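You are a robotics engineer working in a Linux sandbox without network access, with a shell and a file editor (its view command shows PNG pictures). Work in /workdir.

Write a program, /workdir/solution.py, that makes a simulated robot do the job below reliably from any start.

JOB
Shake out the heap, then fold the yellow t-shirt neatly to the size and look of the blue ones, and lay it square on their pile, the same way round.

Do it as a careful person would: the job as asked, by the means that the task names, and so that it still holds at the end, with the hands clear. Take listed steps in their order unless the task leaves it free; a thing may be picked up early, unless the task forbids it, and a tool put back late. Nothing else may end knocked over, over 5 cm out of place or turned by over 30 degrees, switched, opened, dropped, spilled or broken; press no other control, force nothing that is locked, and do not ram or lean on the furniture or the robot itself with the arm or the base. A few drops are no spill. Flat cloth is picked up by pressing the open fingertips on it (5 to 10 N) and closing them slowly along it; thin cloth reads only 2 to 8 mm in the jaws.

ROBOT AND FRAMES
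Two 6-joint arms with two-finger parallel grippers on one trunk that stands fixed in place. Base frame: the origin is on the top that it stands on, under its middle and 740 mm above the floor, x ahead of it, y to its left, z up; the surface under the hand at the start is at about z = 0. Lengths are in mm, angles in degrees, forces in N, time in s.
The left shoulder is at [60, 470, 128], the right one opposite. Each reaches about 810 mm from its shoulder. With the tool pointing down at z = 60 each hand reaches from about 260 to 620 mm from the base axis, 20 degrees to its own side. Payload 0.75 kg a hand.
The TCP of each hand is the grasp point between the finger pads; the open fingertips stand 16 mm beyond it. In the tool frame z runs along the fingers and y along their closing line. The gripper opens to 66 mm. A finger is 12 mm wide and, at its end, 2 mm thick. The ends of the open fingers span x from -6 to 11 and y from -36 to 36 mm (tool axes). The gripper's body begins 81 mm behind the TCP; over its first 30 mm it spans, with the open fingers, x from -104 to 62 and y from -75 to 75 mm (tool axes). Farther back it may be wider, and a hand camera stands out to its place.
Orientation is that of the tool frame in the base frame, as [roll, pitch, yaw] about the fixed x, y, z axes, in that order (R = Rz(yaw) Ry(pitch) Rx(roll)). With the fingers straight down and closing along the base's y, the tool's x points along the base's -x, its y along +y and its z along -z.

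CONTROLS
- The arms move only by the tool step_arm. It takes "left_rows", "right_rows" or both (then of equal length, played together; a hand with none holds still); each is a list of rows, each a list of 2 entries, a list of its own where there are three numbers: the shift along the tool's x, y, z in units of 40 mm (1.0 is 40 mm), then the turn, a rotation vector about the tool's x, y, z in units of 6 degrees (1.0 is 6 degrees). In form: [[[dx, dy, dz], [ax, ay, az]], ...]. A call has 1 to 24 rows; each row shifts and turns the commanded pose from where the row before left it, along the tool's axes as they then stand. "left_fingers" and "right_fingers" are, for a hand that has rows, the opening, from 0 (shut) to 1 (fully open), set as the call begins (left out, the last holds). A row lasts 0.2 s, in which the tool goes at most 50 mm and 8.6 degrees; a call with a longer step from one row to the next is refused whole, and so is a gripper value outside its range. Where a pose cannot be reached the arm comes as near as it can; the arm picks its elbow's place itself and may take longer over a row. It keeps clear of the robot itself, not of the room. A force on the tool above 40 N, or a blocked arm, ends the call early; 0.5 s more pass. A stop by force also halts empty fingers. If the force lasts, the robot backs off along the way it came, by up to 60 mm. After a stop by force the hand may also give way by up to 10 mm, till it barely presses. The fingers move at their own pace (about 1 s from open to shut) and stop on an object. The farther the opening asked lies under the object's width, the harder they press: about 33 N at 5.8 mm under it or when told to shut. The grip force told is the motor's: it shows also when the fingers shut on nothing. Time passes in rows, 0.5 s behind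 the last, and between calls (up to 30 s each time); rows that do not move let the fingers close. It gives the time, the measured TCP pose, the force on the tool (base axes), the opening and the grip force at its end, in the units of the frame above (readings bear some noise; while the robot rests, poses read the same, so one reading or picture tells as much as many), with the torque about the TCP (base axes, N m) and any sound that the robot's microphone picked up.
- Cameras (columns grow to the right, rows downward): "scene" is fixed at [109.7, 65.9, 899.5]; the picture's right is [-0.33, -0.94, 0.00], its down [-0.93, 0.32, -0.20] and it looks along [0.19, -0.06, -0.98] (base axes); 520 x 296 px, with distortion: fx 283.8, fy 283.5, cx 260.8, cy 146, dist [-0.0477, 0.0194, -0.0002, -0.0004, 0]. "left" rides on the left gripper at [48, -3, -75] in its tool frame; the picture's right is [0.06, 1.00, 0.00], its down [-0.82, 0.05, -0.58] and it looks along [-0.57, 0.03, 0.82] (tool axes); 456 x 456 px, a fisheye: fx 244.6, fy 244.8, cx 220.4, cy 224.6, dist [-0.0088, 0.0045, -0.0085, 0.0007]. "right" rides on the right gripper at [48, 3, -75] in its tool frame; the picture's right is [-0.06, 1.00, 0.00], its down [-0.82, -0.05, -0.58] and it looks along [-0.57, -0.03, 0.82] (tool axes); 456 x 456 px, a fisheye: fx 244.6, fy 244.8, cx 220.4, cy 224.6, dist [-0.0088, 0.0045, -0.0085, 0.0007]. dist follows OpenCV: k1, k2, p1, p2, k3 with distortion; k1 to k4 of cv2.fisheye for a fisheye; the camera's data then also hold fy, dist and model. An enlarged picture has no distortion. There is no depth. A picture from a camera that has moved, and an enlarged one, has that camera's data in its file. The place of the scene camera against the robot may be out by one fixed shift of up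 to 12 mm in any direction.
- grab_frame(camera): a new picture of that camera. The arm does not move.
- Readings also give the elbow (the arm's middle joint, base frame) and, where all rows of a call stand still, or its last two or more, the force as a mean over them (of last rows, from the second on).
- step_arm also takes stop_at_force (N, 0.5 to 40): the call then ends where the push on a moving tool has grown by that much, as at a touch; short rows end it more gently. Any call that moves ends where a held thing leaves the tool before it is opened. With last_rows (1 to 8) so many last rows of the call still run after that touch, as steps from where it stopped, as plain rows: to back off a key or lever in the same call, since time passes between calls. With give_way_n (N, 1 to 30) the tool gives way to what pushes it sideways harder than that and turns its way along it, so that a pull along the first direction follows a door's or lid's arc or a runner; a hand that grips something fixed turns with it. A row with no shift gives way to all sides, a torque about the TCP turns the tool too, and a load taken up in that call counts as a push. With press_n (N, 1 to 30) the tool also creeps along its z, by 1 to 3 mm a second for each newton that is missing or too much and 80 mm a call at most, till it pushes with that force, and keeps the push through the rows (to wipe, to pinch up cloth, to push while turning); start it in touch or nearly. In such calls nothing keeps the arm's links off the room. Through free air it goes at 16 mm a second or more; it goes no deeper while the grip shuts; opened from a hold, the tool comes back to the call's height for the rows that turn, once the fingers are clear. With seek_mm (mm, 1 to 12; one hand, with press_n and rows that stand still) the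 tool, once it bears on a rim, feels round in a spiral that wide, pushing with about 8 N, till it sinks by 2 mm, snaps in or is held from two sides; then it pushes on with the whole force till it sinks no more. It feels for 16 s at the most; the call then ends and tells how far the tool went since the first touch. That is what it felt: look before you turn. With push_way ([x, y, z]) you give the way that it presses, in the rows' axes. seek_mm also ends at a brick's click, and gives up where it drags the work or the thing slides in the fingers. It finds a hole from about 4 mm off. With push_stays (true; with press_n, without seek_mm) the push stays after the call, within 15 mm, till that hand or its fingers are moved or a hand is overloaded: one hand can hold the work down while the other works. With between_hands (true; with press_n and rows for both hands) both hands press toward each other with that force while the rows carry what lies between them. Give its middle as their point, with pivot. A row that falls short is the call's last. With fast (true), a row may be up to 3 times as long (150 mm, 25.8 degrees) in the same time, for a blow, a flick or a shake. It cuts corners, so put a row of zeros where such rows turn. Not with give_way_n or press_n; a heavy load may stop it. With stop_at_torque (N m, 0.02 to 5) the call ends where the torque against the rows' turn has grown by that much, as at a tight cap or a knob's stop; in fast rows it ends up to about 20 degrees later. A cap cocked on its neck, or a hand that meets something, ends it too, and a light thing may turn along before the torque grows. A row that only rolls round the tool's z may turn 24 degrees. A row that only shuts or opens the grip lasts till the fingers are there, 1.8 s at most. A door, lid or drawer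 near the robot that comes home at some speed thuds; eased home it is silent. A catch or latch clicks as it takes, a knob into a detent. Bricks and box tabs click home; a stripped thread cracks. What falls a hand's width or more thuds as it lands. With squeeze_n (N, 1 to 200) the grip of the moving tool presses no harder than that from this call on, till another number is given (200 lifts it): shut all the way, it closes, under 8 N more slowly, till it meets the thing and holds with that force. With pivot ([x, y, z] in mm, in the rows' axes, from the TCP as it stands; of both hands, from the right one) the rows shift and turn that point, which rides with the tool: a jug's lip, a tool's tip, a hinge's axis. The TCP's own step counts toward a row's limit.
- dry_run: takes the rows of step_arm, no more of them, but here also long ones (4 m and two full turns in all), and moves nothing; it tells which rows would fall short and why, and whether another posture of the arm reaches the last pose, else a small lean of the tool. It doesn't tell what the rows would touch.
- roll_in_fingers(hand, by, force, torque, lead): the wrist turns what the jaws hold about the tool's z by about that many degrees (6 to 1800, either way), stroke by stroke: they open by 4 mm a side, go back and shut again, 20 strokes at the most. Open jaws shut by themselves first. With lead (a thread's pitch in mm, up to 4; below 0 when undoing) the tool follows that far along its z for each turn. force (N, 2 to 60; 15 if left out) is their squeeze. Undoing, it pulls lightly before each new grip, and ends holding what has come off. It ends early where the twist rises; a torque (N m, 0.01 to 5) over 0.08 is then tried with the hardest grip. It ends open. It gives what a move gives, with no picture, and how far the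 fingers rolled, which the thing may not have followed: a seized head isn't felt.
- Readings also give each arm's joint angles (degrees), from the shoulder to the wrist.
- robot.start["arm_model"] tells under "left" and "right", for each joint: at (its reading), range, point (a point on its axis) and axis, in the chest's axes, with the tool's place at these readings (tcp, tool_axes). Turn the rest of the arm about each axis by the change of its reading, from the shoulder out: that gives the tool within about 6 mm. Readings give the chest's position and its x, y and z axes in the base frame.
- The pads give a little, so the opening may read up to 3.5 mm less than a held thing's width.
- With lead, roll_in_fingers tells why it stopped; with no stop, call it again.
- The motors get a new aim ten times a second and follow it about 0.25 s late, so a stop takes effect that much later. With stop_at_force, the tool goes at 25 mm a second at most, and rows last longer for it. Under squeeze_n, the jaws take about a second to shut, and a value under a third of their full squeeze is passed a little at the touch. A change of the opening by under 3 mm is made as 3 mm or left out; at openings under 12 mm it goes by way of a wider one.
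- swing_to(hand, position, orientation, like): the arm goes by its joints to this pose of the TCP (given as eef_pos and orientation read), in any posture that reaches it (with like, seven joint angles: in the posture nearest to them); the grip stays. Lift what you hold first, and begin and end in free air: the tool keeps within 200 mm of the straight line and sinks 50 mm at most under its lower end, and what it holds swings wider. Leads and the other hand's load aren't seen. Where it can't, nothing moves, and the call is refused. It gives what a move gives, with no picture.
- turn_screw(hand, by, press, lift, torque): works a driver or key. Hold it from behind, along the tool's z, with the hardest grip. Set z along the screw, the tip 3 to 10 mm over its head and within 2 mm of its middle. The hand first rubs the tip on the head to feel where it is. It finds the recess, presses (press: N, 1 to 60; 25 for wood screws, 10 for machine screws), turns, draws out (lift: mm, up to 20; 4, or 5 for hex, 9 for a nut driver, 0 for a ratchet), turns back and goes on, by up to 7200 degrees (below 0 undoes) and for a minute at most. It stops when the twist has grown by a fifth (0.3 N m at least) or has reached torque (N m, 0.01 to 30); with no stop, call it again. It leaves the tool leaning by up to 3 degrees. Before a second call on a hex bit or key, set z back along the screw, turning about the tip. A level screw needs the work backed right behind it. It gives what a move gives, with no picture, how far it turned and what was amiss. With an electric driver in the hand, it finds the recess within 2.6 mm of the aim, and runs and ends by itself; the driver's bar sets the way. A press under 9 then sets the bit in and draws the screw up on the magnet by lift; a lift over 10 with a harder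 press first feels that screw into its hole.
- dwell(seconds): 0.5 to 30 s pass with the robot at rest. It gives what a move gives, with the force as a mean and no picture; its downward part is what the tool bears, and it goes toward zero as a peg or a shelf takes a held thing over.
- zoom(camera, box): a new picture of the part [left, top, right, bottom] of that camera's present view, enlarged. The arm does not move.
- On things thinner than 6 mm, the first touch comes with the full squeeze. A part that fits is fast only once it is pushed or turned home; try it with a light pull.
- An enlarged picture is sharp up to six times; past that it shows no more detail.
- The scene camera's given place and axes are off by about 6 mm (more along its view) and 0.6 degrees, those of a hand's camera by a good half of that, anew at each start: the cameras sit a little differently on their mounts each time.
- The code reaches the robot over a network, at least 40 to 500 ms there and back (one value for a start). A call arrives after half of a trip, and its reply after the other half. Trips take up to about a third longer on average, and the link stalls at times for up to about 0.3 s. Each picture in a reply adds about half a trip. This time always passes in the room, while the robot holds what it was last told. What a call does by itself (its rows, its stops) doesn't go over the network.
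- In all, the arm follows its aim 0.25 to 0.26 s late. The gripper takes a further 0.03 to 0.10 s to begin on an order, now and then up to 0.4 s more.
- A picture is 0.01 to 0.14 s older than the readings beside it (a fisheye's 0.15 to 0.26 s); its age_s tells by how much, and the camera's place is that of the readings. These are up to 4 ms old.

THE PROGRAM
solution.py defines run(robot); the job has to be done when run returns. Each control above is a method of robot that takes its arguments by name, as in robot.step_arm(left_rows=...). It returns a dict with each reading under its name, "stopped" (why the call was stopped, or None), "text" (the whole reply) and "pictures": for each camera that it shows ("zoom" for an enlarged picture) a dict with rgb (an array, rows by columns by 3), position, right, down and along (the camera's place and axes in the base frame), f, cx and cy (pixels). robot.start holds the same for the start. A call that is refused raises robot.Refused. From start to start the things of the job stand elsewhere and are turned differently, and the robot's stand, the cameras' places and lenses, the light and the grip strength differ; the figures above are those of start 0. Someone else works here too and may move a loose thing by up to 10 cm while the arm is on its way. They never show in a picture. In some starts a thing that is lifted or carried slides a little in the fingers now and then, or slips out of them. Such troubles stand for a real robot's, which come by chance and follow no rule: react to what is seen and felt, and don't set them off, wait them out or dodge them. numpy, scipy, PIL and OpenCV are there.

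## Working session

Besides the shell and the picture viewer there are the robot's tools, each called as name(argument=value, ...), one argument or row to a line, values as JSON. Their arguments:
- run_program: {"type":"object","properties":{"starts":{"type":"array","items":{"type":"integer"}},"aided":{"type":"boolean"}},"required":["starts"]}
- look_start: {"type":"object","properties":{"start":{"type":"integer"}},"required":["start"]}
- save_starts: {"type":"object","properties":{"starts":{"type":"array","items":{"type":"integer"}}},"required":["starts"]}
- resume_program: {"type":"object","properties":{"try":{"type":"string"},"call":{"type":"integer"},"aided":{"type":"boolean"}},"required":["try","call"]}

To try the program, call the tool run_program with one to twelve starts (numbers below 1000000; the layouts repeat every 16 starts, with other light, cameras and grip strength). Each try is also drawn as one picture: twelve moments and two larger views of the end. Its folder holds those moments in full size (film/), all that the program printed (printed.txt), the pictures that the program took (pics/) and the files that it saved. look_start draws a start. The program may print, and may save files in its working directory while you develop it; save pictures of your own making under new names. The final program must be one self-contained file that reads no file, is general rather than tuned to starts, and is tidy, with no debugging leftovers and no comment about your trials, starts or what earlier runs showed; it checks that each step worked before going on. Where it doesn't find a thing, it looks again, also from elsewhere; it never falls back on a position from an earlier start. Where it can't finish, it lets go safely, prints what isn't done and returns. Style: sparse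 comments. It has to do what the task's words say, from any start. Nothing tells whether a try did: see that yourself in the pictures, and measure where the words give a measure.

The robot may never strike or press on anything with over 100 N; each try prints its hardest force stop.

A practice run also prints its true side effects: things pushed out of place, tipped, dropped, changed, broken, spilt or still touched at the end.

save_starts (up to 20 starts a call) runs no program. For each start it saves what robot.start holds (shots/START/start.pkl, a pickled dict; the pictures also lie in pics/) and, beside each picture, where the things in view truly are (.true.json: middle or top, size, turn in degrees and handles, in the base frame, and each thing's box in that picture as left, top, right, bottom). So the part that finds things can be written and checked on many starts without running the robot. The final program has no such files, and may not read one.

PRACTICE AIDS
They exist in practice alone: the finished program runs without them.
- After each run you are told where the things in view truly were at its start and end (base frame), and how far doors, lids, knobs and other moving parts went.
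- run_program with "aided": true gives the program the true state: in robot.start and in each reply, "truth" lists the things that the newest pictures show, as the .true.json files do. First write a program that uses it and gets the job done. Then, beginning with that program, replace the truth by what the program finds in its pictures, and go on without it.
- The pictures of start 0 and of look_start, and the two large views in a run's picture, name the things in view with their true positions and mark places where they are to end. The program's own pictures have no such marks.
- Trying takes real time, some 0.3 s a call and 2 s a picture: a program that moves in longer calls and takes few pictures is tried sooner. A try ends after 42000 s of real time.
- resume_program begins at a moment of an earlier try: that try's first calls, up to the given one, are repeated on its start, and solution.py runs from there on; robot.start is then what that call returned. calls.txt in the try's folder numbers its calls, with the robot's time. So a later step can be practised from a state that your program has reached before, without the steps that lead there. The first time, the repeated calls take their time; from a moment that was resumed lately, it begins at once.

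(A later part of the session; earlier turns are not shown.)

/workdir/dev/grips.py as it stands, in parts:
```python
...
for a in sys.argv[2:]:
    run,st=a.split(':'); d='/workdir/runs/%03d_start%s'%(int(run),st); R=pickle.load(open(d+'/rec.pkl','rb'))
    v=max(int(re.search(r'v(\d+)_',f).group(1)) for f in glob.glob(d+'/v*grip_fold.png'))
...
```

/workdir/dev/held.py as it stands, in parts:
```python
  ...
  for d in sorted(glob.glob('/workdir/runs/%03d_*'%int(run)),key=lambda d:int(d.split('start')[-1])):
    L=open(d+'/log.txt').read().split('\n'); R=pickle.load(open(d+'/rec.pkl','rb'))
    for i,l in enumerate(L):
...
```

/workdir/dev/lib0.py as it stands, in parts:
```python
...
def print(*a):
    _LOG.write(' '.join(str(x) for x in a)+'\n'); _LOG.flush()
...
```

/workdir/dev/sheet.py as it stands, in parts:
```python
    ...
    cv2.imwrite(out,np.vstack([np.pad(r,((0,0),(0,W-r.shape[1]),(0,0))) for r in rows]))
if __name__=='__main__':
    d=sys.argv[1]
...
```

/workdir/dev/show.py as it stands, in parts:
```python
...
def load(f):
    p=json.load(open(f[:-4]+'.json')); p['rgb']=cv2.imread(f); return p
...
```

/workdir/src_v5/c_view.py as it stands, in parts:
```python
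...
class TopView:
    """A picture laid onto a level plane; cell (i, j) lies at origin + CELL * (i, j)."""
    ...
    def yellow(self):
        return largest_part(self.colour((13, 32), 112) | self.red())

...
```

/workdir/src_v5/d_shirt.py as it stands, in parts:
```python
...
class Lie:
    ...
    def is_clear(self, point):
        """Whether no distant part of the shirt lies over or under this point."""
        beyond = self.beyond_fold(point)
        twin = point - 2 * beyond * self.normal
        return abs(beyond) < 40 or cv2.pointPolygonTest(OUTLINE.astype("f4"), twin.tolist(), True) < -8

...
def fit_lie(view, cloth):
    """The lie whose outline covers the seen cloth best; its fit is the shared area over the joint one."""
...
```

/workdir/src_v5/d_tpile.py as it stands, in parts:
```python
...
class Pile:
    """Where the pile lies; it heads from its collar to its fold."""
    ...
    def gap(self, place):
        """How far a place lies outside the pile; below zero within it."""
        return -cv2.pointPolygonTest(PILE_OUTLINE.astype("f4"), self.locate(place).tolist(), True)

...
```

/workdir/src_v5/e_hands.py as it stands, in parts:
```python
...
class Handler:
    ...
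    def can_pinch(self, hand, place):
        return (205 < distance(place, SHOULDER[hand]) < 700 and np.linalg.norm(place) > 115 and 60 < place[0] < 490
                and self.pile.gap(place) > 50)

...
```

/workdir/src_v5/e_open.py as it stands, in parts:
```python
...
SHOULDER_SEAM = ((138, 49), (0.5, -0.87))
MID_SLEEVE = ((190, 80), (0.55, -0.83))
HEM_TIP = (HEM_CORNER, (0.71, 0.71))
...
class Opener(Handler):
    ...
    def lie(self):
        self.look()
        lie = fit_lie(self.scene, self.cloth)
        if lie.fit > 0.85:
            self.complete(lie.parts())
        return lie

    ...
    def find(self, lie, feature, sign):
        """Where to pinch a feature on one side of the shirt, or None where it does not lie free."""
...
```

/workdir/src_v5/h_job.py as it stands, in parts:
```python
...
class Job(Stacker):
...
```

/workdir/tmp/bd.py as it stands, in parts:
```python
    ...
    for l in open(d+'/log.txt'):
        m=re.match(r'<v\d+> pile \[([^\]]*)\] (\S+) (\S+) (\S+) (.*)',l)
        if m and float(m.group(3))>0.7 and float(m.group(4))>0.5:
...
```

View /workdir/tmp/m.png

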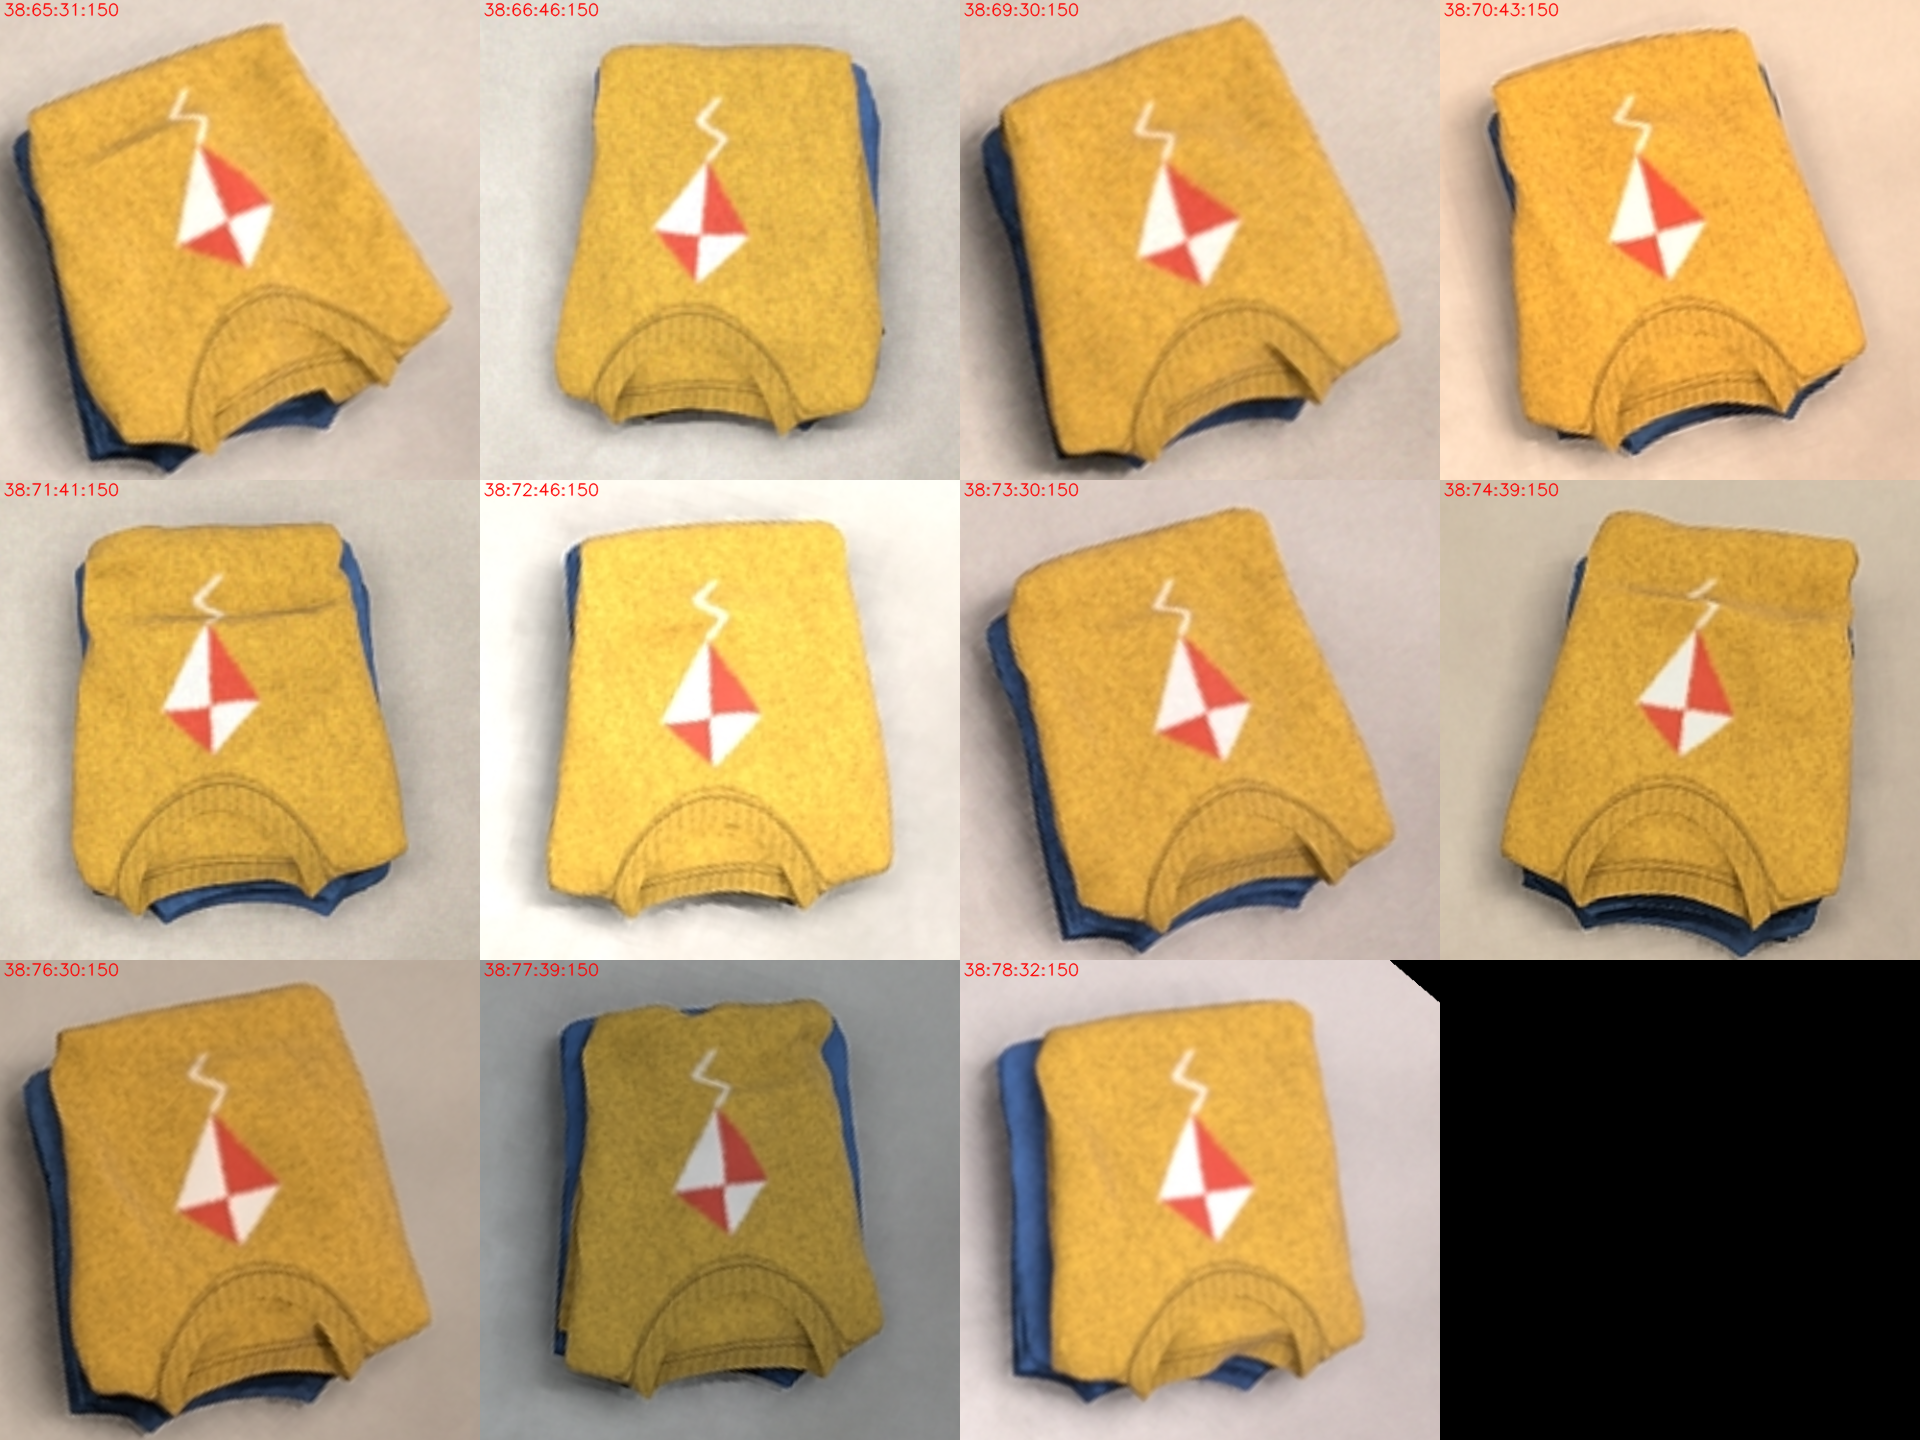

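```bash
cd /workdir; python3 dev/flaw.py 38; grep -A75 '<v31> laid' runs/038_start65/log.txt | cut -c1-230 | grep -v sight
```

```text
edges size square askew bulge collar front
38  65 v31 0.93 1.22 0.82 0.94 0.18 0.21 0.32 BAD [-114 -113] [115 104] [19. -5.] neck [-96 -12] [[103, 85], [-91, 88], [-78, -107], [109, -65]] top 77.0
38  66 v46 0.83 0.44 0.62 0.11 0.34 0.32 0.76 ok  [-120  -84] [105 104] [ 1. 18.] neck [-110   16] [[99, 83], [-99, 102], [-110, -76], [93, -69]] top 78.0
38  69 v30 1.24 1.07 0.75 0.10 0.30 0.32 0.19 BAD [-116  -94] [116 119] [8. 4.] neck [-97   5] [[104, 84], [-94, 103], [-89, -99], [110, -62]] top 77.0
38  70 v43 0.93 0.77 0.82 0.26 0.22 0.53 0.20 ok  [-114  -93] [120 113] [13.  5.] neck [-99  11] [[112, 79], [-83, 107], [-92, -95], [101, -70]] top 77.0
38  71 v41 0.44 0.42 0.76 0.07 0.12 0.63 0.45 ok  [-111  -91] [114 103] [14. 12.] neck [-95  14] [[106, 76], [-92, 94], [-86, -91], [104, -66]] top 79.0
38  72 v46 0.77 0.57 0.69 0.01 0.08 0.32 0.41 ok  [-120  -96] [107 105] [1. 4.] neck [-110    2] [[99, 79], [-106, 101], [-97, -101], [100, -70]] top 77.0
38  73 v30 0.32 0.30 0.56 0.29 0.21 0.11 0.37 ok  [-107  -94] [122  94] [ 14. -10.] neck [-92  -7] [[115, 74], [-81, 85], [-93, -93], [107, -71]] top 79.0
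38  74 v39 0.62 0.54 0.69 0.37 0.19 0.00 0.28 ok  [-111  -94] [121 106] [17.  6.] neck [-95   1] [[115, 72], [-84, 106], [-88, -93], [110, -74]] top 74.0
38  76 v30 0.68 0.87 0.62 0.12 0.37 0.11 0.11 ok  [-117 -100] [117 108] [ 9. -1.] neck [-99  -6] [[114, 72], [-89, 92], [-95, -100], [99, -87]] top 77.0
38  77 v39 0.77 0.44 0.85 0.09 0.53 0.53 0.16 ok  [-118  -86] [107 101] [8. 0.] neck [-106   -8] [[100, 70], [-104, 92], [-85, -95], [105, -51]] top 83.0
38  78 v32 0.73 0.54 0.52 0.04 0.38 0.21 0.67 ok  [-115  -97] [107  84] [  6. -18.] neck [-100  -22] [[106, 61], [-94, 79], [-99, -106], [97, -86]] top 75.0
<v31> laid [0.91 1.2  0.8  0.86 0.16 0.32 0.33] [([308.0, -163.0, 31.0], 18.0), ([298.0, -172.0, 10.0], 15.0)]
    truth {'own_corners': [[223, -244, 48], [218, -174, 58], [262, -207, 58], [264, -154, 51]], 'neck': [220, -204, 51], 'lies_open': 0.26, 'top_z': 77, 'corners': [[432, -191, 61], [380, -50, 62], [194, -107, 60], [267, -289, 70]
SETBACK , but its size is off
  [119 t=205.8 +3] 19r  L[ 251 -138  110] F[ 0 -2  2] w39.0 g0.2 
  [122 t=207.6 +12] 4r  L[ 258 -119   73] F[-4 12  0] w39.0 g0.0 
  [123 t=208.9 +45] 4r P L[ 259 -123   67] F[-4 12  5] w39.0 g0.1 
  [124 t=210.1 +34] 3r P L[ 260 -125   67] F[-5 14  6] w39.0 g0.0 
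  [125 t=212.6 +73] 5r P L[ 263 -128   66] F[-4 13  8] w7.4 g0.0 
  [126 t=213.8 +59] 2r  L[ 263 -129   66] F[-3 11  9] w2.2 g25.1 
  [127 t=217.0 +85] 13r  L[203 -87 519] F[ 2 -8  4] w2.2 g25.4 
  [128 t=219.4 +44] 9r F L[201 -84 522] F[-2  6 -8] w2.2 g25.3 
  [129 t=224.2 +76] 21r  L[431 490  42] F[-5 -1  0] w2.1 g25.1 
  [130 t=226.0 +29] 2r  L[433 490  41] F[-2  0  0] w39.0 g0.0 R[ 262 -478  226] F[4 0 2] w39.8 g0.0 
  [131 t=227.8 +19] 6r  L[285 522 180] F[4 0 2] w39.0 g0.1 
<v33> pile [ 308. -181.] 17 0.956 1.0 [([308.0, -163.0, 31.0], 18.0), ([298.0, -172.0, 10.0], 15.0)]
push 270 102 -15
  [134 t=231.3 +2] 12r  R[270  -4 112] F[ -4 -13  -3] w65.9 g0.0 
  [136 t=233.4 +1] 7r  R[268  -2  21] F[-3 -6  1] w65.9 g0.0 
  [137 t=236.0 +3] 10r  R[ 329 -152   12] F[ 5  9 -2] w65.9 g0.0 
  [138 t=237.4 +1] 4r  R[ 330 -122  140] F[-1 -1 -3] w65.9 g0.0 
  [139 t=239.8 +2] 9r  R[ 262 -479  225] F[3 0 2] w65.9 g0.0 
<v34> pile [ 326. -279.] 8 0.96 1.0 [([326.0, -259.0, 31.0], 8.0), ([313.0, -269.0, 10.0], 6.0)]
<v35> lie [420. 322. 131. 305.  26.] 0.863 False False [([326.0, -259.0, 31.0], 8.0), ([313.0, -269.0, 10.0], 6.0)]
    truth {'own_corners': [[291, 136, 23], [370, 228, 2], [378, 395, 1], [320, 235, 60]], 'neck': [347, 435, 14], 'lies_open': 0.34, 'top_z': 66, 'corners': [[444, 484, 16], [365, 489, 15], [317, 79, 13], [353, 88, 2]]}
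  [142 t=243.7 +5] 13r  L[354  97  46] F[ 1 -1  3] w39.0 g0.0 
  [144 t=245.1 +15] 3r  L[344 108  20] F[ 2 -2  8] w39.4 g1.0 
  [145 t=246.5 +19] 4r P L[344 108  20] F[ 2 -3  9] w39.4 g0.4 
  [146 t=248.1 +27] 5r P L[342 105  20] F[ 1 -1  3] w8.2 g0.3 stopped in row 2 (left hand): the held thing left the tool; the commanded pose is now the measured one
  [147 t=249.7 +28] 4r  L[342 105  20] F[ 3 -3  4] w3.4 g23.7 
  [148 t=250.7 +16] 2r  L[342 105  20] F[ 2 -2  4] w3.4 g23.3 
  [149 t=254.6 +51] 16r  L[187 -89 536] F[ 1 -5  1] w3.4 g22.8 
  [150 t=257.0 +32] 9r F L[184 -83 543] F[ -2  10 -10] w3.4 g23.2 
  [151 t=261.8 +67] 21r  L[421 481  53] F[-6  0  0] w3.4 g23.4 
<v37> rope [230. 132.] 384
    truth {'own_corners': [[380, 480, 33], [404, 371, 2], [298, 198, 1], [240, 238, 2]], 'neck': [239, 150, 25], 'lies_open': 0.35, 'top_z': 54, 'corners': [[436, 485, 22], [397, 489, 31], [212, 131, 25], [300, 113, 10]]}
  [153 t=266.1 +67] 18r  R[228 164  47] F[1 2 3] w39.8 g0.0 
  [155 t=267.6 +20] 3r  R[218 147  26] F[ -2 -10   4] w39.8 g0.1 
  [156 t=268.9 +21] 4r P R[219 149  25] F[ -2 -13   8] w39.8 g0.2 
  [157 t=271.1 +33] 5r P R[222 151  26] F[ -2 -14   9] w7.5 g0.3 
  [158 t=272.3 +19] 2r  R[222 151  26] F[ -2 -11   8] w3.4 g26.5 
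  [159 t=276.4 +57] 16r  L[484 281 437] F[ 5 -3  3] w3.4 g22.8 R[471 -96 417] F[-1  0 -4] w3.0 g26.3 
  [160 t=279.1 +34] 9r F L[478 284 444] F[-8  2 -9] w3.4 g22.7 R[ 469 -101  430] F[ -9  -6 -10] w3.0 g26.7 
  [161 t=283.7 +38] 20r  L[114 275  31] F[ 2 -5  0] w3.4 g23.2 R[  96 -102   24] F[1 7 0] w3.0 g26.4 
  [162 t=289.5 +34] 2r  L[113 276  31] F[ 1 -2  0] w23.4 g0.1 R[  94 -102   24] F[1 4 0] w23.0 g0.1 
  [163 t=290.7 +7] 3r  L[ 84 282  73] F[ 1 -1 -4] w23.4 g0.1 R[  68 -106   65] F[ 0  0 -3] w23.0 g0.0 
  [164 t=293.5 +9] 11r  L[265 512 183] F[-4 -2 -3] w23.4 g0.1 R[ 255 -477  223] F[-4  0 -3] w23.0 g0.1 
<v39> lie [ 83.  77.  -1. 268.  21.] 0.896 False False [([326.0, -259.0, 31.0], 8.0), ([313.0, -269.0, 10.0], 6.0)]
    truth {'own_corners': [[97, 267, 2], [250, 243, 2], [308, -34, 6], [195, -14, 1]], 'neck': [91, -109, 10], 'lies_open': 0.57, 'top_z': 42, 'corners': [[317, -26, 5], [322, 205, 2], [97, 295, 10], [66, -117, 16]]}
  [166 t=296.9 +2] 11r  L[220 221  58] F[0 0 2] w39.4 g0.2 
  [168 t=298.3 +4] 3r  L[222 244  33] F[ 0 -1  2] w39.4 g0.0 
  [169 t=299.7 +14] 4r P L[222 244  23] F[ 0 -1  3] w39.4 g0.1 
  [170 t=300.9 +16] 3r P L[223 242  19] F[ 0  1 15] w39.7 g1.0 
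  [171 t=303.3 +34] 5r P L[222 243  18] F[0 0 8] w7.0 g0.1 
  [172 t=304.5 +16] 2r  L[222 243  18] F[-1  0  8] w2.6 g28.5 
  [173 t=308.7 +57] 18r  L[186 -90 523] F[ 1  2 -4] w2.6 g27.9 
  [174 t=311.1 +33] 9r F L[184 -86 533] F[ -2   9 -10] w2.6 g27.3 
  [175 t=315.9 +65] 21r  L[419 488  50] F[-5 -1  1] w2.4 g27.6 
<v41> rope [282. 139.] 357
    truth {'own_corners': [[345, 428, 2], [414, 499, 25], [368, 166, 20], [385, 138, 3]], 'neck': [252, 175, 5], 'lies_open': 0.32, 'top_z': 75, 'corners': [[438, 486, 28], [386, 488, 11], [263, 140, 5], [399, 138, 12]]}
  [177 t=317.4 +21] 2r  L[420 488  50] F[-6  0  0] w39.4 g0.0 R[ 256 -478  223] F[ 0  0 -3] w40.2 g0.1 
  [178 t=319.0 +14] 5r  L[272 518 186] F[5 0 1] w39.4 g0.0 
<v42> lie [462. 339. 253. 189. -24.] 0.918 False False [([326.0, -259.0, 31.0], 8.0), ([313.0, -269.0, 10.0], 6.0)]
    truth {'own_corners': [[345, 428, 2], [433, 506, 13], [368, 165, 20], [385, 138, 3]], 'neck': [252, 175, 5], 'lies_open': 0.33, 'top_z': 74, 'corners': [[433, 506, 13], [412, 509, 23], [263, 140, 5], [398, 138, 11]]}
  [180 t=322.3 +2] 10r  L[286 316  52] F[0 0 4] w39.4 g0.1 
  [183 t=323.9 +7] 3r  L[288 327  28] F[ 0 -1  2] w39.4 g0.0 
  [184 t=325.2 +16] 4r P L[288 327  17] F[ 0 -1  3] w39.4 g0.1 
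  [185 t=326.4 +12] 3r P L[288 327  17] F[-2  0 16] w40.2 g2.5 
  [186 t=328.4 +11] 5r P L[285 330  16] F[-6  4 13] w9.0 g2.9 
  [187 t=329.6 +1] 2r  L[285 330  16] F[-5  3 15] w0.0 g25.8 
SETBACK the left hand has not got all the cloth
  [188 t=331.0 +12] 2r  L[291 325  17] F[ 2 -2  6] w39.4 g0.1 R[ 256 -478  223] F[-1  1 -2] w40.2 g0.0 
```

```bash
cd /workdir; python3 dev/vs.py 38 65 'v(3[2-9]|4[0-9]|5[0-3])_(lie|rope|pile)' 330
```

```text
(1328, 1852, 3)
```

View /workdir/tmp/m.png

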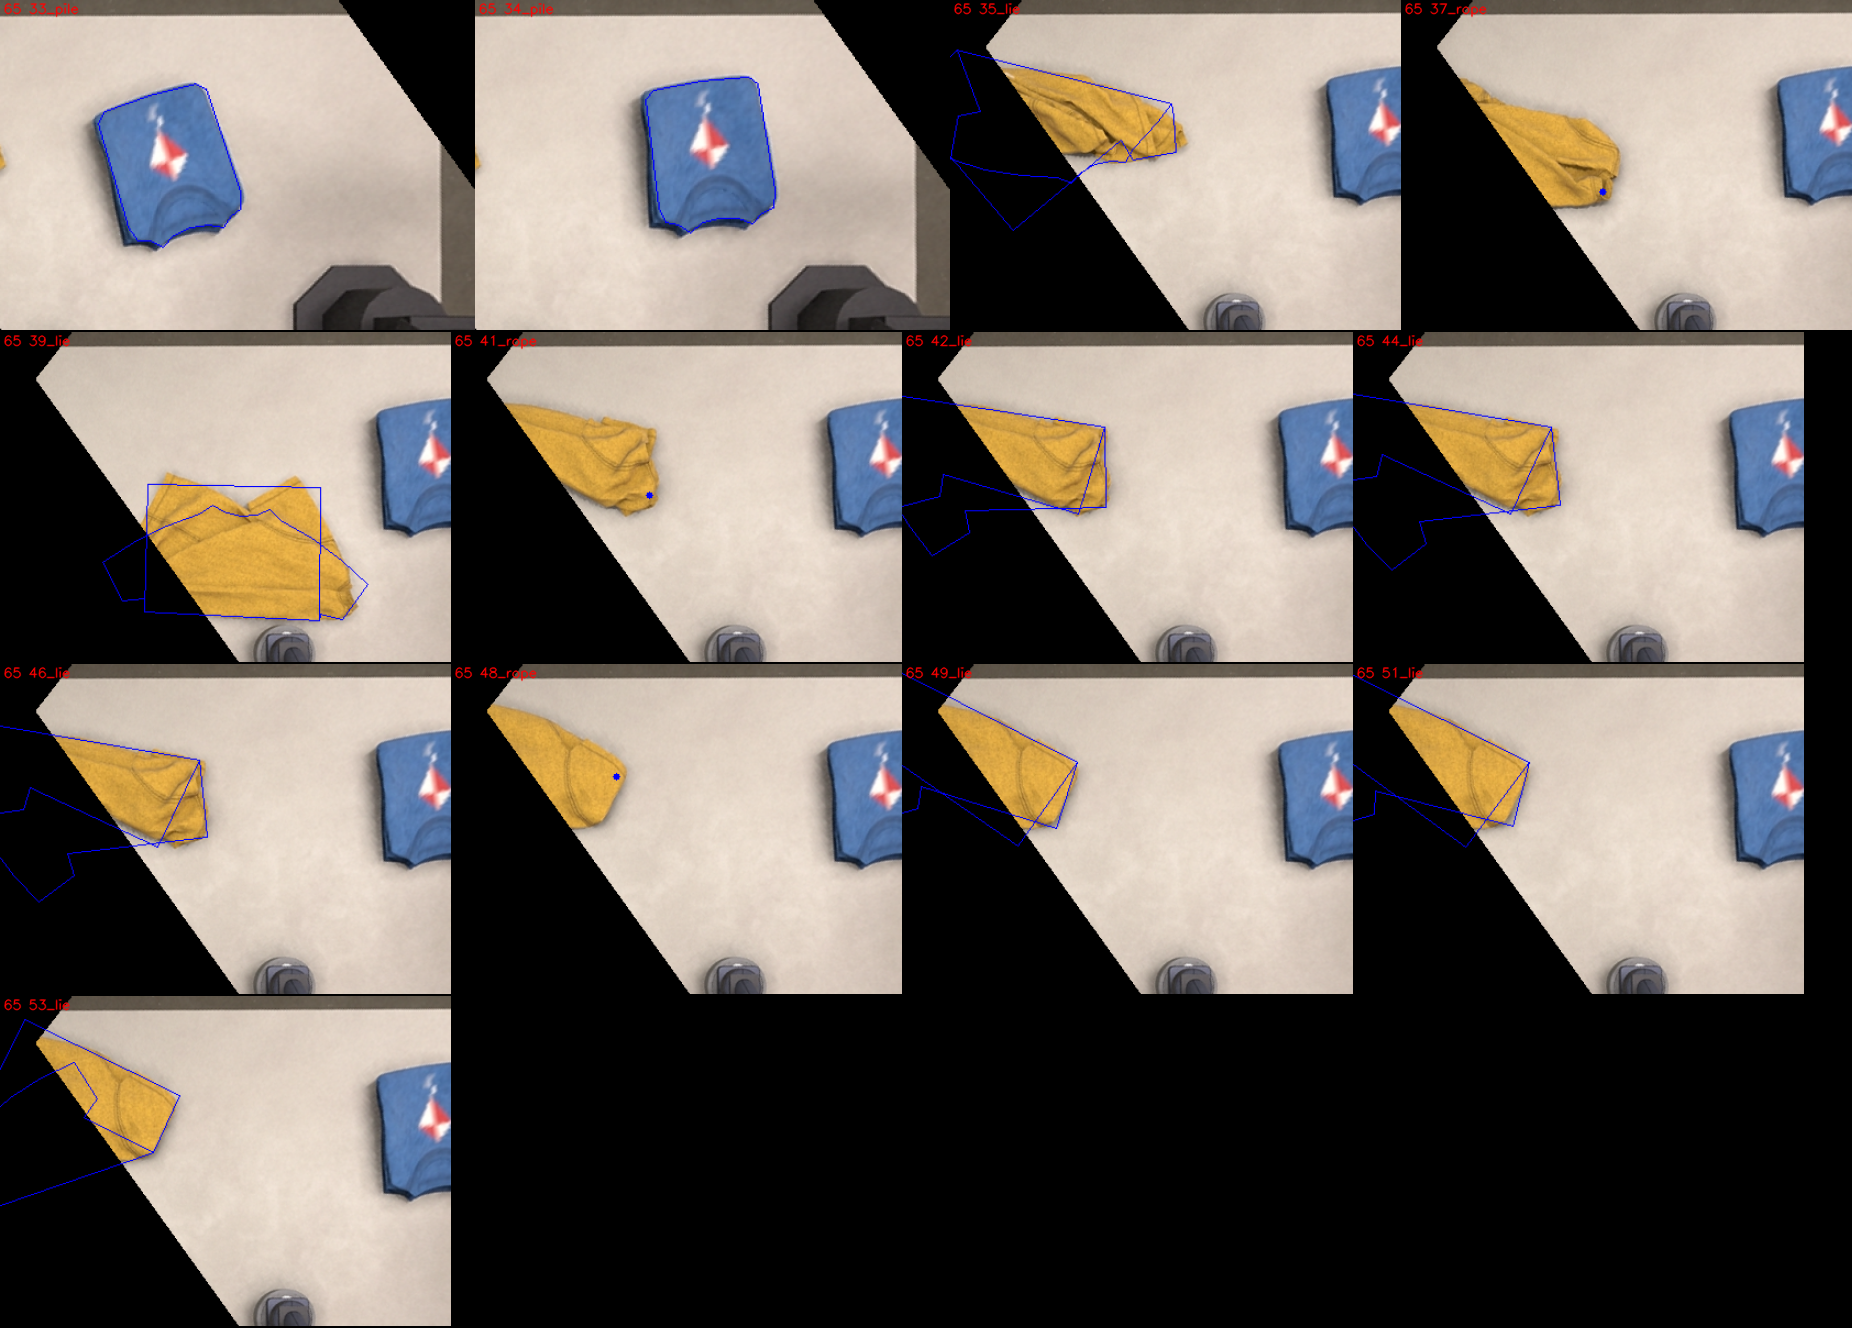

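```bash
cd /workdir; grep -A14 -m1 '^push' runs/038_start79/log.txt | cut -c1-200; grep -B1 -m1 '^push' runs/038_start79/log.txt | cut -c1-200;  grep -B1 -A10 -m1 '^push' runs/038_start72/log.txt | cut -c1-200; grep 'sight right' runs/038_start79/log.txt | tail -1;  grep 'sight right' runs/038_start72/log.txt | tail -1; for d in runs/03[678]_*; do echo $d $(grep -A3 -m1 '^push 90' $d/log.txt | sed 's/.*R\(\[[^]]*\]\) F\(\[[^]]*\]\).*/\1\2/' | tr '\n' ' '); done
```

```text
push 90 126 -4
  [126 t=258.1 +3] 16r  R[ 237 -454  116] F[ 2 -1  2] w66.0 g0.1 
  [128 t=260.2 +1] 7r  R[ 261 -452   22] F[ 0 -1  2] w66.0 g0.1 
  [129 t=261.6 +2] 11r  R[ 248 -400   21] F[ 4 -2 -2] w66.0 g0.0 
SETBACK right hand out of reach, approached as far as the arm can
  [130 t=262.9 +1] 2r  L[272 499 185] F[-4 -1 -4] w39.8 g0.1 R[ 247 -399   21] F[ 2 -2  0] w40.0 g0.0 
  [131 t=266.7 +3] 16r  R[ 272 -488  223] F[-3  2 -3] w40.0 g0.1 
<v30> pile [ 234. -292.] -2 0.956 1.0 [([248.0, -283.0, 31.0], -2.0), ([238.0, -284.0, 10.0], -4.0)]
push 90 132 -4
  [133 t=270.8 +3] 16r  R[ 233 -442  116] F[1 0 2] w66.0 g0.1 
  [135 t=272.9 +1] 7r  R[ 256 -438   24] F[ 0 -1  3] w66.0 g0.1 
  [136 t=274.1 +1] 11r  R[ 246 -407   22] F[ 6 -2 -2] w66.0 g0.1 
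SETBACK right hand out of reach, approached as far as the arm can
  [137 t=275.4 +1] 2r  L[272 499 185] F[-4 -1 -3] w39.8 g0.0 R[ 246 -407   22] F[ 4 -2 -2] w40.0 g0.0 
  [138 t=279.2 +3] 16r  R[ 274 -488  225] F[-3  1 -3] w40.0 g0.1 
<v29> pile [ 240. -310.] -3 0.955 1.0 [([254.0, -301.0, 31.0], -4.0), ([244.0, -301.0, 10.0], -6.0)]
push 90 126 -4
<v37> pile [ 281. -295.] 32 0.944 1.0 [([268.0, -294.0, 31.0], 33.0), ([263.0, -299.0, 10.0], 30.0)]
push 90 120 -36
  [151 t=341.7 +2] 12r  R[ 318 -451  118] F[ 2 -1  2] w66.0 g0.0 
  [153 t=344.7 +2] 7r  R[ 319 -450   26] F[2 0 3] w66.0 g0.0 
  [154 t=348.2 +5] 13r  R[ 198 -294   24] F[ 4  0 -1] w66.0 g0.1 
SETBACK right hand out of reach, approached as far as the arm can
  [155 t=349.9 +2] 2r  L[254 492 181] F[-4 -1 -4] w39.9 g0.0 R[ 197 -294   24] F[5 1 0] w39.9 g0.1 
  [156 t=354.1 +3] 16r  R[ 251 -503  226] F[-3  2 -3] w39.9 g0.0 
<v38> pile [ 250. -182.] 2 0.965 1.0 [([241.0, -182.0, 31.0], 2.0), ([230.0, -186.0, 10.0], -1.0)]
<v39> bare [ 251. -184.] 2 0.965
<v40> half 216 [178, 158] 2.6 -80
    truth {'own_corners': [[206, 209, 4], [242, 198, 13], [289, 164, 6], [203, 130, 22]], 'neck': [212, 208, 2], 'lies_open': 0.25, 'top_z': 42, 'corners': [[328, 25, 12], [307, 217, 2], [132, 188, 14
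<v26> sight right [ 237. -145.] [-2.4492936e-16 -4.0000000e+00] 0.998 [7.6 5.5 2.5]
<v42> sight right [313.  27.] [ 0.10467191 -1.99725907] 0.998 [-13.8  -4.6   5.7]
runs/036_start33 push 90 240 26 [ 346 -567 114][1 1 3] [ 347 -567 24][ 2 -1 2] [ 368 -264 20][-5 -2 2]
runs/036_start35 push 90 114 -9 [ 375 -464 114][1 0 3] [ 377 -464 22][2 0 3] [ 302 -310 18][ 6 0 -2]
runs/036_start37 push 90 162 22 [ 335 -497 116][1 0 2] [ 334 -496 24][2 0 3] [ 364 -272 25][-5 -5 8]
runs/036_start38 push 90 174 38 [ 263 -495 117][ 1 -1 2] [ 263 -495 25][ 0 -2 2] [ 375 -263 21][-5 -3 0]
runs/036_start40 push 90 162 -36 [ 325 -447 116][2 0 2] [ 326 -446 24][ 2 -1 3] [ 189 -242 25][-1 -5 4]
runs/036_start41 push 90 168 14 [ 304 -528 116][1 1 2] [ 305 -529 26][ 0 -1 2] [ 318 -301 24][-4 -4 1]
runs/036_start42 push 90 132 -25 [ 332 -468 114][1 0 2] [ 332 -467 24][1 0 3] [ 232 -288 24][ 4 -4 6]
runs/036_start43 push 90 216 30 [ 296 -582 114][0 0 2] [ 298 -583 23][ 0 -1 2] [ 340 -299 20][-4 -3 1]
runs/036_start44 push 90 186 36 [ 299 -532 115][0 0 2] [ 300 -532 23][ 1 -1 2] [ 375 -277 21][-4 -2 0]
runs/036_start45 push 90 132 0 [ 280 -483 112][ 1 -1 2] [ 281 -482 23][0 0 3] [ 268 -296 18][-4 -3 0]
runs/036_start46 push 90 156 21 [ 343 -528 116][ 1 -1 2] [ 344 -528 24][1 0 3] [ 355 -306 19][-5 -3 1]
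runs/036_start47 push 90 114 9 [ 243 -456 116][1 1 2] [ 256 -454 23][ 0 -2 2] [ 269 -286 24][-4 -9 11]
runs/037_start48 push 90 168 5 [ 325 -512 114][2 0 3] [ 327 -512 24][1 0 3] [ 307 -292 20][-4 -3 1]
runs/037_start49 push 90 228 27 [ 326 -576 114][1 0 2] [ 325 -574 22][ 0 -1 3] [ 358 -285 23][-4 -2 2]
runs/037_start50 push 90 186 -22 [ 358 -508 114][1 0 2] [ 357 -507 21][ 1 -1 1] [ 257 -279 20][ 4 1 -2]
runs/037_start51 push 90 120 -7 [ 372 -461 114][0 0 2] [ 374 -462 22][0 0 3] [ 308 -302 17][ 5 0 -2]
runs/037_start52 push 90 156 -23 [ 362 -500 116][0 0 3] [ 362 -500 23][1 0 3] [ 260 -304 21][ 5 1 -2]
runs/037_start54 push 90 150 40 [ 270 -502 116][1 0 2] [ 270 -503 24][ 1 -1 3] [ 369 -288 20][-6 -2 1]
runs/037_start55 push 90 264 -8 [ 323 -577 113][2 0 2] [ 324 -577 22][1 0 3] [ 274 -266 24][-4 -7 8]
runs/037_start56
runs/037_start58 push 90 156 -28 [ 336 -471 116][1 0 2] [ 338 -470 23][1 0 2] [ 228 -273 26][ 4 -1 6]
runs/037_start59 push 90 222 27 [ 293 -578 115][1 0 2] [ 294 -578 23][ 2 -1 2] [ 344 -298 20][-4 -2 1]
runs/037_start61 push 90 156 -5 [ 289 -486 115][ 1 -1 2] [ 290 -485 23][1 0 2] [ 270 -280 20][-4 -6 5]
runs/037_start63
runs/038_start65 push 90 264 24 [ 311 -588 115][1 0 2] [ 311 -587 24][2 0 3] [ 347 -268 21][-5 -2 1]
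runs/038_start66 push 90 186 -28 [ 350 -503 116][1 0 3] [ 349 -502 23][0 0 3] [ 243 -271 23][3 0 0]
runs/038_start69 push 90 168 25 [ 333 -494 114][1 0 2] [ 332 -494 23][ 1 -1 4] [ 366 -268 24][-4 -5 9]
runs/038_start70 push 90 132 40 [ 264 -498 116][1 0 3] [ 266 -499 24][1 0 2] [ 366 -299 19][-5 -2 1]
runs/038_start71 push 90 246 -7 [ 327 -575 111][1 0 2] [ 327 -574 20][ 0 -1 3] [ 274 -281 18][-4 -3 0]
runs/038_start72 push 90 120 -36 [ 318 -451 118][ 2 -1 2] [ 319 -450 26][2 0 3] [ 198 -294 24][ 4 0 -1]
runs/038_start73 push 90 156 19 [ 308 -525 115][1 0 3] [ 308 -524 23][0 0 2] [ 325 -310 21][-5 -2 1]
runs/038_start74 push 90 156 -33 [ 324 -472 114][1 1 2] [ 323 -472 23][1 0 3] [ 212 -269 23][ 2 -4 5]
runs/038_start76 push 90 186 33 [ 303 -542 114][0 0 2] [ 303 -542 23][ 1 -1 2] [ 378 -293 20][-5 -2 2]
runs/038_start77 push 90 144 0 [ 289 -484 115][1 1 2] [ 292 -485 24][ 2 -1 3] [ 282 -293 23][-3 -7 8]
runs/038_start78 push 90 180 16 [ 319 -524 112][1 0 3] [ 320 -524 21][ 1 -1 3] [ 342 -289 19][-4 -2 1]
runs/038_start79 push 90 126 -4 [ 237 -454 116][ 2 -1 2] [ 261 -452 22][ 0 -1 2] [ 248 -400 21][ 4 -2 -2]
```

```bash
cd /workdir; sed -n 1,40p dev/lib0.py; python3 - <<'E'
import pickle
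s=pickle.load(open('/workdir/shots/0/start.pkl','rb')); m=s['arm_model']['right']
print(m)
E
tail -22 runs/038_start69/log.txt | cut -c1-160
```

```text
import time, pickle
import numpy as np, cv2
from scipy.spatial.transform import Rotation as Rot, Slerp

HANDS=('left','right')
SH={'left':np.array([60.,470,128]),'right':np.array([60.,-470,128])}
L1,L2,L3=305.9,300.,200.
def unit(v):
    v=np.asarray(v,float); return v/(np.linalg.norm(v)+1e-12)
def joints(hand,p,R):
    d=np.asarray(p,float)-L3*R[:,2]-SH[hand]
    az=np.arctan2(d[1],d[0]); rho=np.hypot(d[0],d[1]); D=np.hypot(rho,d[2])
    c=(L1*L1+D*D-L2*L2)/(2*L1*D)
    a=np.arccos(np.clip(c,-1,1)); e1=np.arctan2(d[2],rho)+a
    el=np.arctan2(d[2]-L1*np.sin(e1),rho-L1*np.cos(e1))
    q2=90-np.degrees(e1)-11.3; q4=90-q2-np.degrees(el)
    f=np.array([np.cos(el)*np.cos(az),np.cos(el)*np.sin(az),np.sin(el)])
    n=np.array([-np.sin(az),np.cos(az),0]); u=np.cross(f,n)
    z=R[:,2]; q6=np.arccos(np.clip(z@f,-1,1)); q5=np.arctan2(z@n,-z@u)
    if abs(q5)>np.pi/2+0.3: q5-=np.sign(q5)*np.pi; q6=-q6
    n2=n*np.cos(q5)+u*np.sin(q5)
    q7=np.arctan2(np.cross(n2,R[:,1])@z,n2@R[:,1])
    return dict(D=D,az=np.degrees(az),q2=q2,q4=q4,q5=np.degrees(q5),q6=np.degrees(q6),q7=np.degrees(q7))
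def pose_R(hand,p,tilt=0.,roll=0.):
    """tool leaning outward by tilt in the arm's plane, rolled about its own axis"""
    d=np.asarray(p,float)-SH[hand]; az=np.degrees(np.arctan2(d[1],d[0]))
    return Rot.from_euler('ZYZ',[az,180-tilt,roll],degrees=True).as_matrix()
def down_R(yaw=0.):
    return Rot.from_euler('ZY',[yaw,180],degrees=True).as_matrix()

class Rig:
    def __init__(s,robot):
        s.robot=robot; s.r=dict(robot.start); s.cmd={}
        for h in HANDS: s.sync(h)
        s.n=0
    def pos(s,h): return np.array(s.r[h+'_eef_pos'],float)
    def rot(s,h): return Rot.from_euler('xyz',s.r[h+'_orientation'],degrees=True).as_matrix()
    def sync(s,h): s.cmd[h]=(s.pos(h),s.rot(h))
    def call(s,name,**k):
        t=time.time(); r=getattr(s.robot,name)(**k); s.n+=1
{'at': [51.36, 14.57, 0.0, 62.69, 0.09, 104.07, 50.82], 'range': [[-175.0, 175.0], [-104.0, 70.0], [0.0, 0.0], [2.0, 178.0], [-175.0, 175.0], [-105.0, 126.0], [-175.0, 175.0]], 'point': [[60.0, -470.0, -48.0], [60.0, -470.0, 0.0], [60.0, -470.0, 0.0], [143.1, -366.0, 275.4], [265.0, -213.7, 319.5], [325.9, -137.5, 341.5], [324.2, -139.3, 236.8]], 'axis': [[0.0, 0.0, 1.0], [-0.7811, 0.6245, 0.0], [0.0, 0.0, 0.0], [-0.7811, 0.6245, 0.0], [0.6091, 0.7618, 0.2204], [-0.7813, 0.6242, 0.0015], [-0.0157, -0.0172, -0.9997]], 'slides': [False, False, False, False, False, False, False], 'tcp': [322.8, -140.9, 141.8], 'tool_axes': [[-0.9998, -0.0088, 0.0151], [-0.0091, 0.9998, -0.0171], [-0.0149, -0.0172, -0.9997]]}
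push 180 12 -4
  [267 t=582.6 +2] 8r  R[ 508 -278  113] F[-12  -4  -2] w65.6 g0.0 
  [269 t=585.4 +1] 7r  R[ 515 -276   23] F[1 1 2] w65.6 g0.1 
  [270 t=587.2 +2] 5r  R[ 446 -289   11] F[11  3  0] w65.6 g0.1 
  [271 t=588.8 +2] 4r  R[ 478 -289  140] F[ 0  0 -4] w65.6 g0.0 
  [272 t=591.0 +1] 7r  R[ 272 -481  226] F[4 0 2] w65.6 g0.0 
<v60> pile [ 325. -275.] 2 0.952 1.0 [([319.0, -259.0, 31.0], 5.0), ([306.0, -265.0, 10.0], 2.0)]
push 0 12 -4
  [274 t=596.5 +3] 19r  R[ 146 -225  119] F[2 1 3] w65.6 g0.2 
  [276 t=599.3 +1] 7r  R[ 144 -225   28] F[0 2 2] w65.6 g0.1 
  [277 t=601.1 +2] 5r  R[ 210 -218   24] F[-2 -4  2] w65.8 g1.0 
  [278 t=602.7 +1] 4r  R[ 181 -217  152] F[ 1  0 -2] w65.6 g0.1 
  [279 t=607.4 +3] 19r  R[ 262 -478  225] F[-3  1 -4] w65.6 g0.0 
<v61> pile [ 358. -269.] 2 0.953 1.0 [([351.0, -254.0, 31.0], 3.0), ([340.0, -258.0, 10.0], 0.0)]
push 180 18 0
  [281 t=610.7 +2] 9r  R[ 526 -246  117] F[-13  -5  -3] w65.6 g0.0 
  [283 t=613.4 +1] 7r  R[ 527 -244   24] F[ 0 -2  2] w65.6 g0.0 
  [284 t=615.2 +2] 5r  R[ 456 -249   12] F[11  4 -3] w65.6 g0.1 
  [285 t=617.0 +2] 4r  R[ 489 -242  142] F[7 3 0] w65.6 g0.1 
  [286 t=619.5 +2] 8r  R[ 269 -480  229] F[4 0 2] w65.6 g0.0 
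  [287 t=621.1 +1] 2r  L[258 502 185] F[ 2 -1  1] w40.0 g0.0 R[ 267 -481  229] F[4 1 2] w39.6 g0.1 
END the shirt is not folded and stacked: the shirt does not lie open
```

```bash
cd /workdir; cat > dev/why.py <<'E'
import sys,pickle,glob,re,cv2,numpy as np
for f in sorted(glob.glob('/workdir/src/*.py')): exec(open(f).read())
def log(*a,**k): pass
def load(run,st,v):
    d='/workdir/runs/%03d_start%s'%(int(run),st); R=pickle.load(open(d+'/rec.pkl','rb'))
    J=Job.__new__(Job)
    for l in open(d+'/log.txt'):
        m=re.match(r'<v\d+> pile \[([^\]]*)\] (\S+)',l)
        if m: J.pile=Pile(*np.array(m.group(1).split(),float),float(m.group(2)))
        if l.startswith('<v%02d>'%int(v)): break
    p=[x for x in R if x['v']==int(v)-1 and x['name']=='zoom'][-1]['pic']
    J.scene=TopView(p); J.cloth=J.scene.yellow(); return J
if __name__=='__main__':
  for a in sys.argv[1:]:
    J=load(*a.split(':')); lie=fit_lie(J.scene,J.cloth)
    print(a,lie.values.round(),round(lie.fit,3))
    for sign in (1,-1):
        for n,f,h in (('seam',SHOULDER_SEAM,'left'),('sleeve',MID_SLEEVE,'left'),('hem',HEM_TIP,'right')):
            p=J.find(lie,f,sign); print('  ',sign,n,None if p is None else (p.round(),J.can_pinch(h,p),round(J.pile.gap(p))),lie.is_clear(np.multiply(f[0],(sign,1))))
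E
python3 dev/why.py 38:71:6 38:79:6 38:72:10 38:69:43 37:61:7 37:55:6; python3 dev/vs.py 38 66,70,71,72,69 'lie|rope' 215 ':9' rows
```

```text
38:71:6 [188. 122.   6. 269. 101.] 0.93
   1 seam None False
   1 sleeve (array([157., -76.]), True, 287) True
   1 hem (array([410.,  -3.]), True, 328) True
   -1 seam None False
   -1 sleeve None False
   -1 hem (array([375., 293.]), False, 623) True
38:79:6 [201.  86.  -3. 268.  82.] 0.944
   1 seam None False
   1 sleeve None False
   1 hem (array([396., -74.]), True, 168) True
   -1 seam None False
   -1 sleeve None True
   -1 hem (array([414., 220.]), False, 458) True
38:72:10 [255.  89. 258.   7. 135.] 0.934
   1 seam (array([158., 245.]), True, 448) True
   1 sleeve None True
   1 hem None False
   -1 seam (array([421., 213.]), True, 400) True
   -1 sleeve (array([468., 180.]), True, 382) True
   -1 hem (array([ 350., -136.]), False, 45) True
38:69:43 [289.  81. 263.   6. 141.] 0.896
   1 seam (array([172., 240.]), True, 442) True
   1 sleeve None True
   1 hem None True
   -1 seam (array([437., 220.]), True, 400) True
   -1 sleeve (array([481., 187.]), True, 372) True
   -1 hem None True
37:61:7 [205.  83. 354. 273.  90.] 0.952
   1 seam None False
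   1 sleeve None True
   1 hem (array([392., -86.]), True, 156) True
   -1 seam None False
   -1 sleeve (array([173., 294.]), True, 550) True
   -1 hem (array([422., 208.]), False, 451) True
37:55:6 [218.  88. 357. 271.  94.] 0.945
   1 seam None False
   1 sleeve None False
   1 hem (array([412., -72.]), True, 273) True
   -1 seam None False
   -1 sleeve None False
   -1 hem (array([429., 225.]), False, 570) True
(2170, 1758, 3)
```

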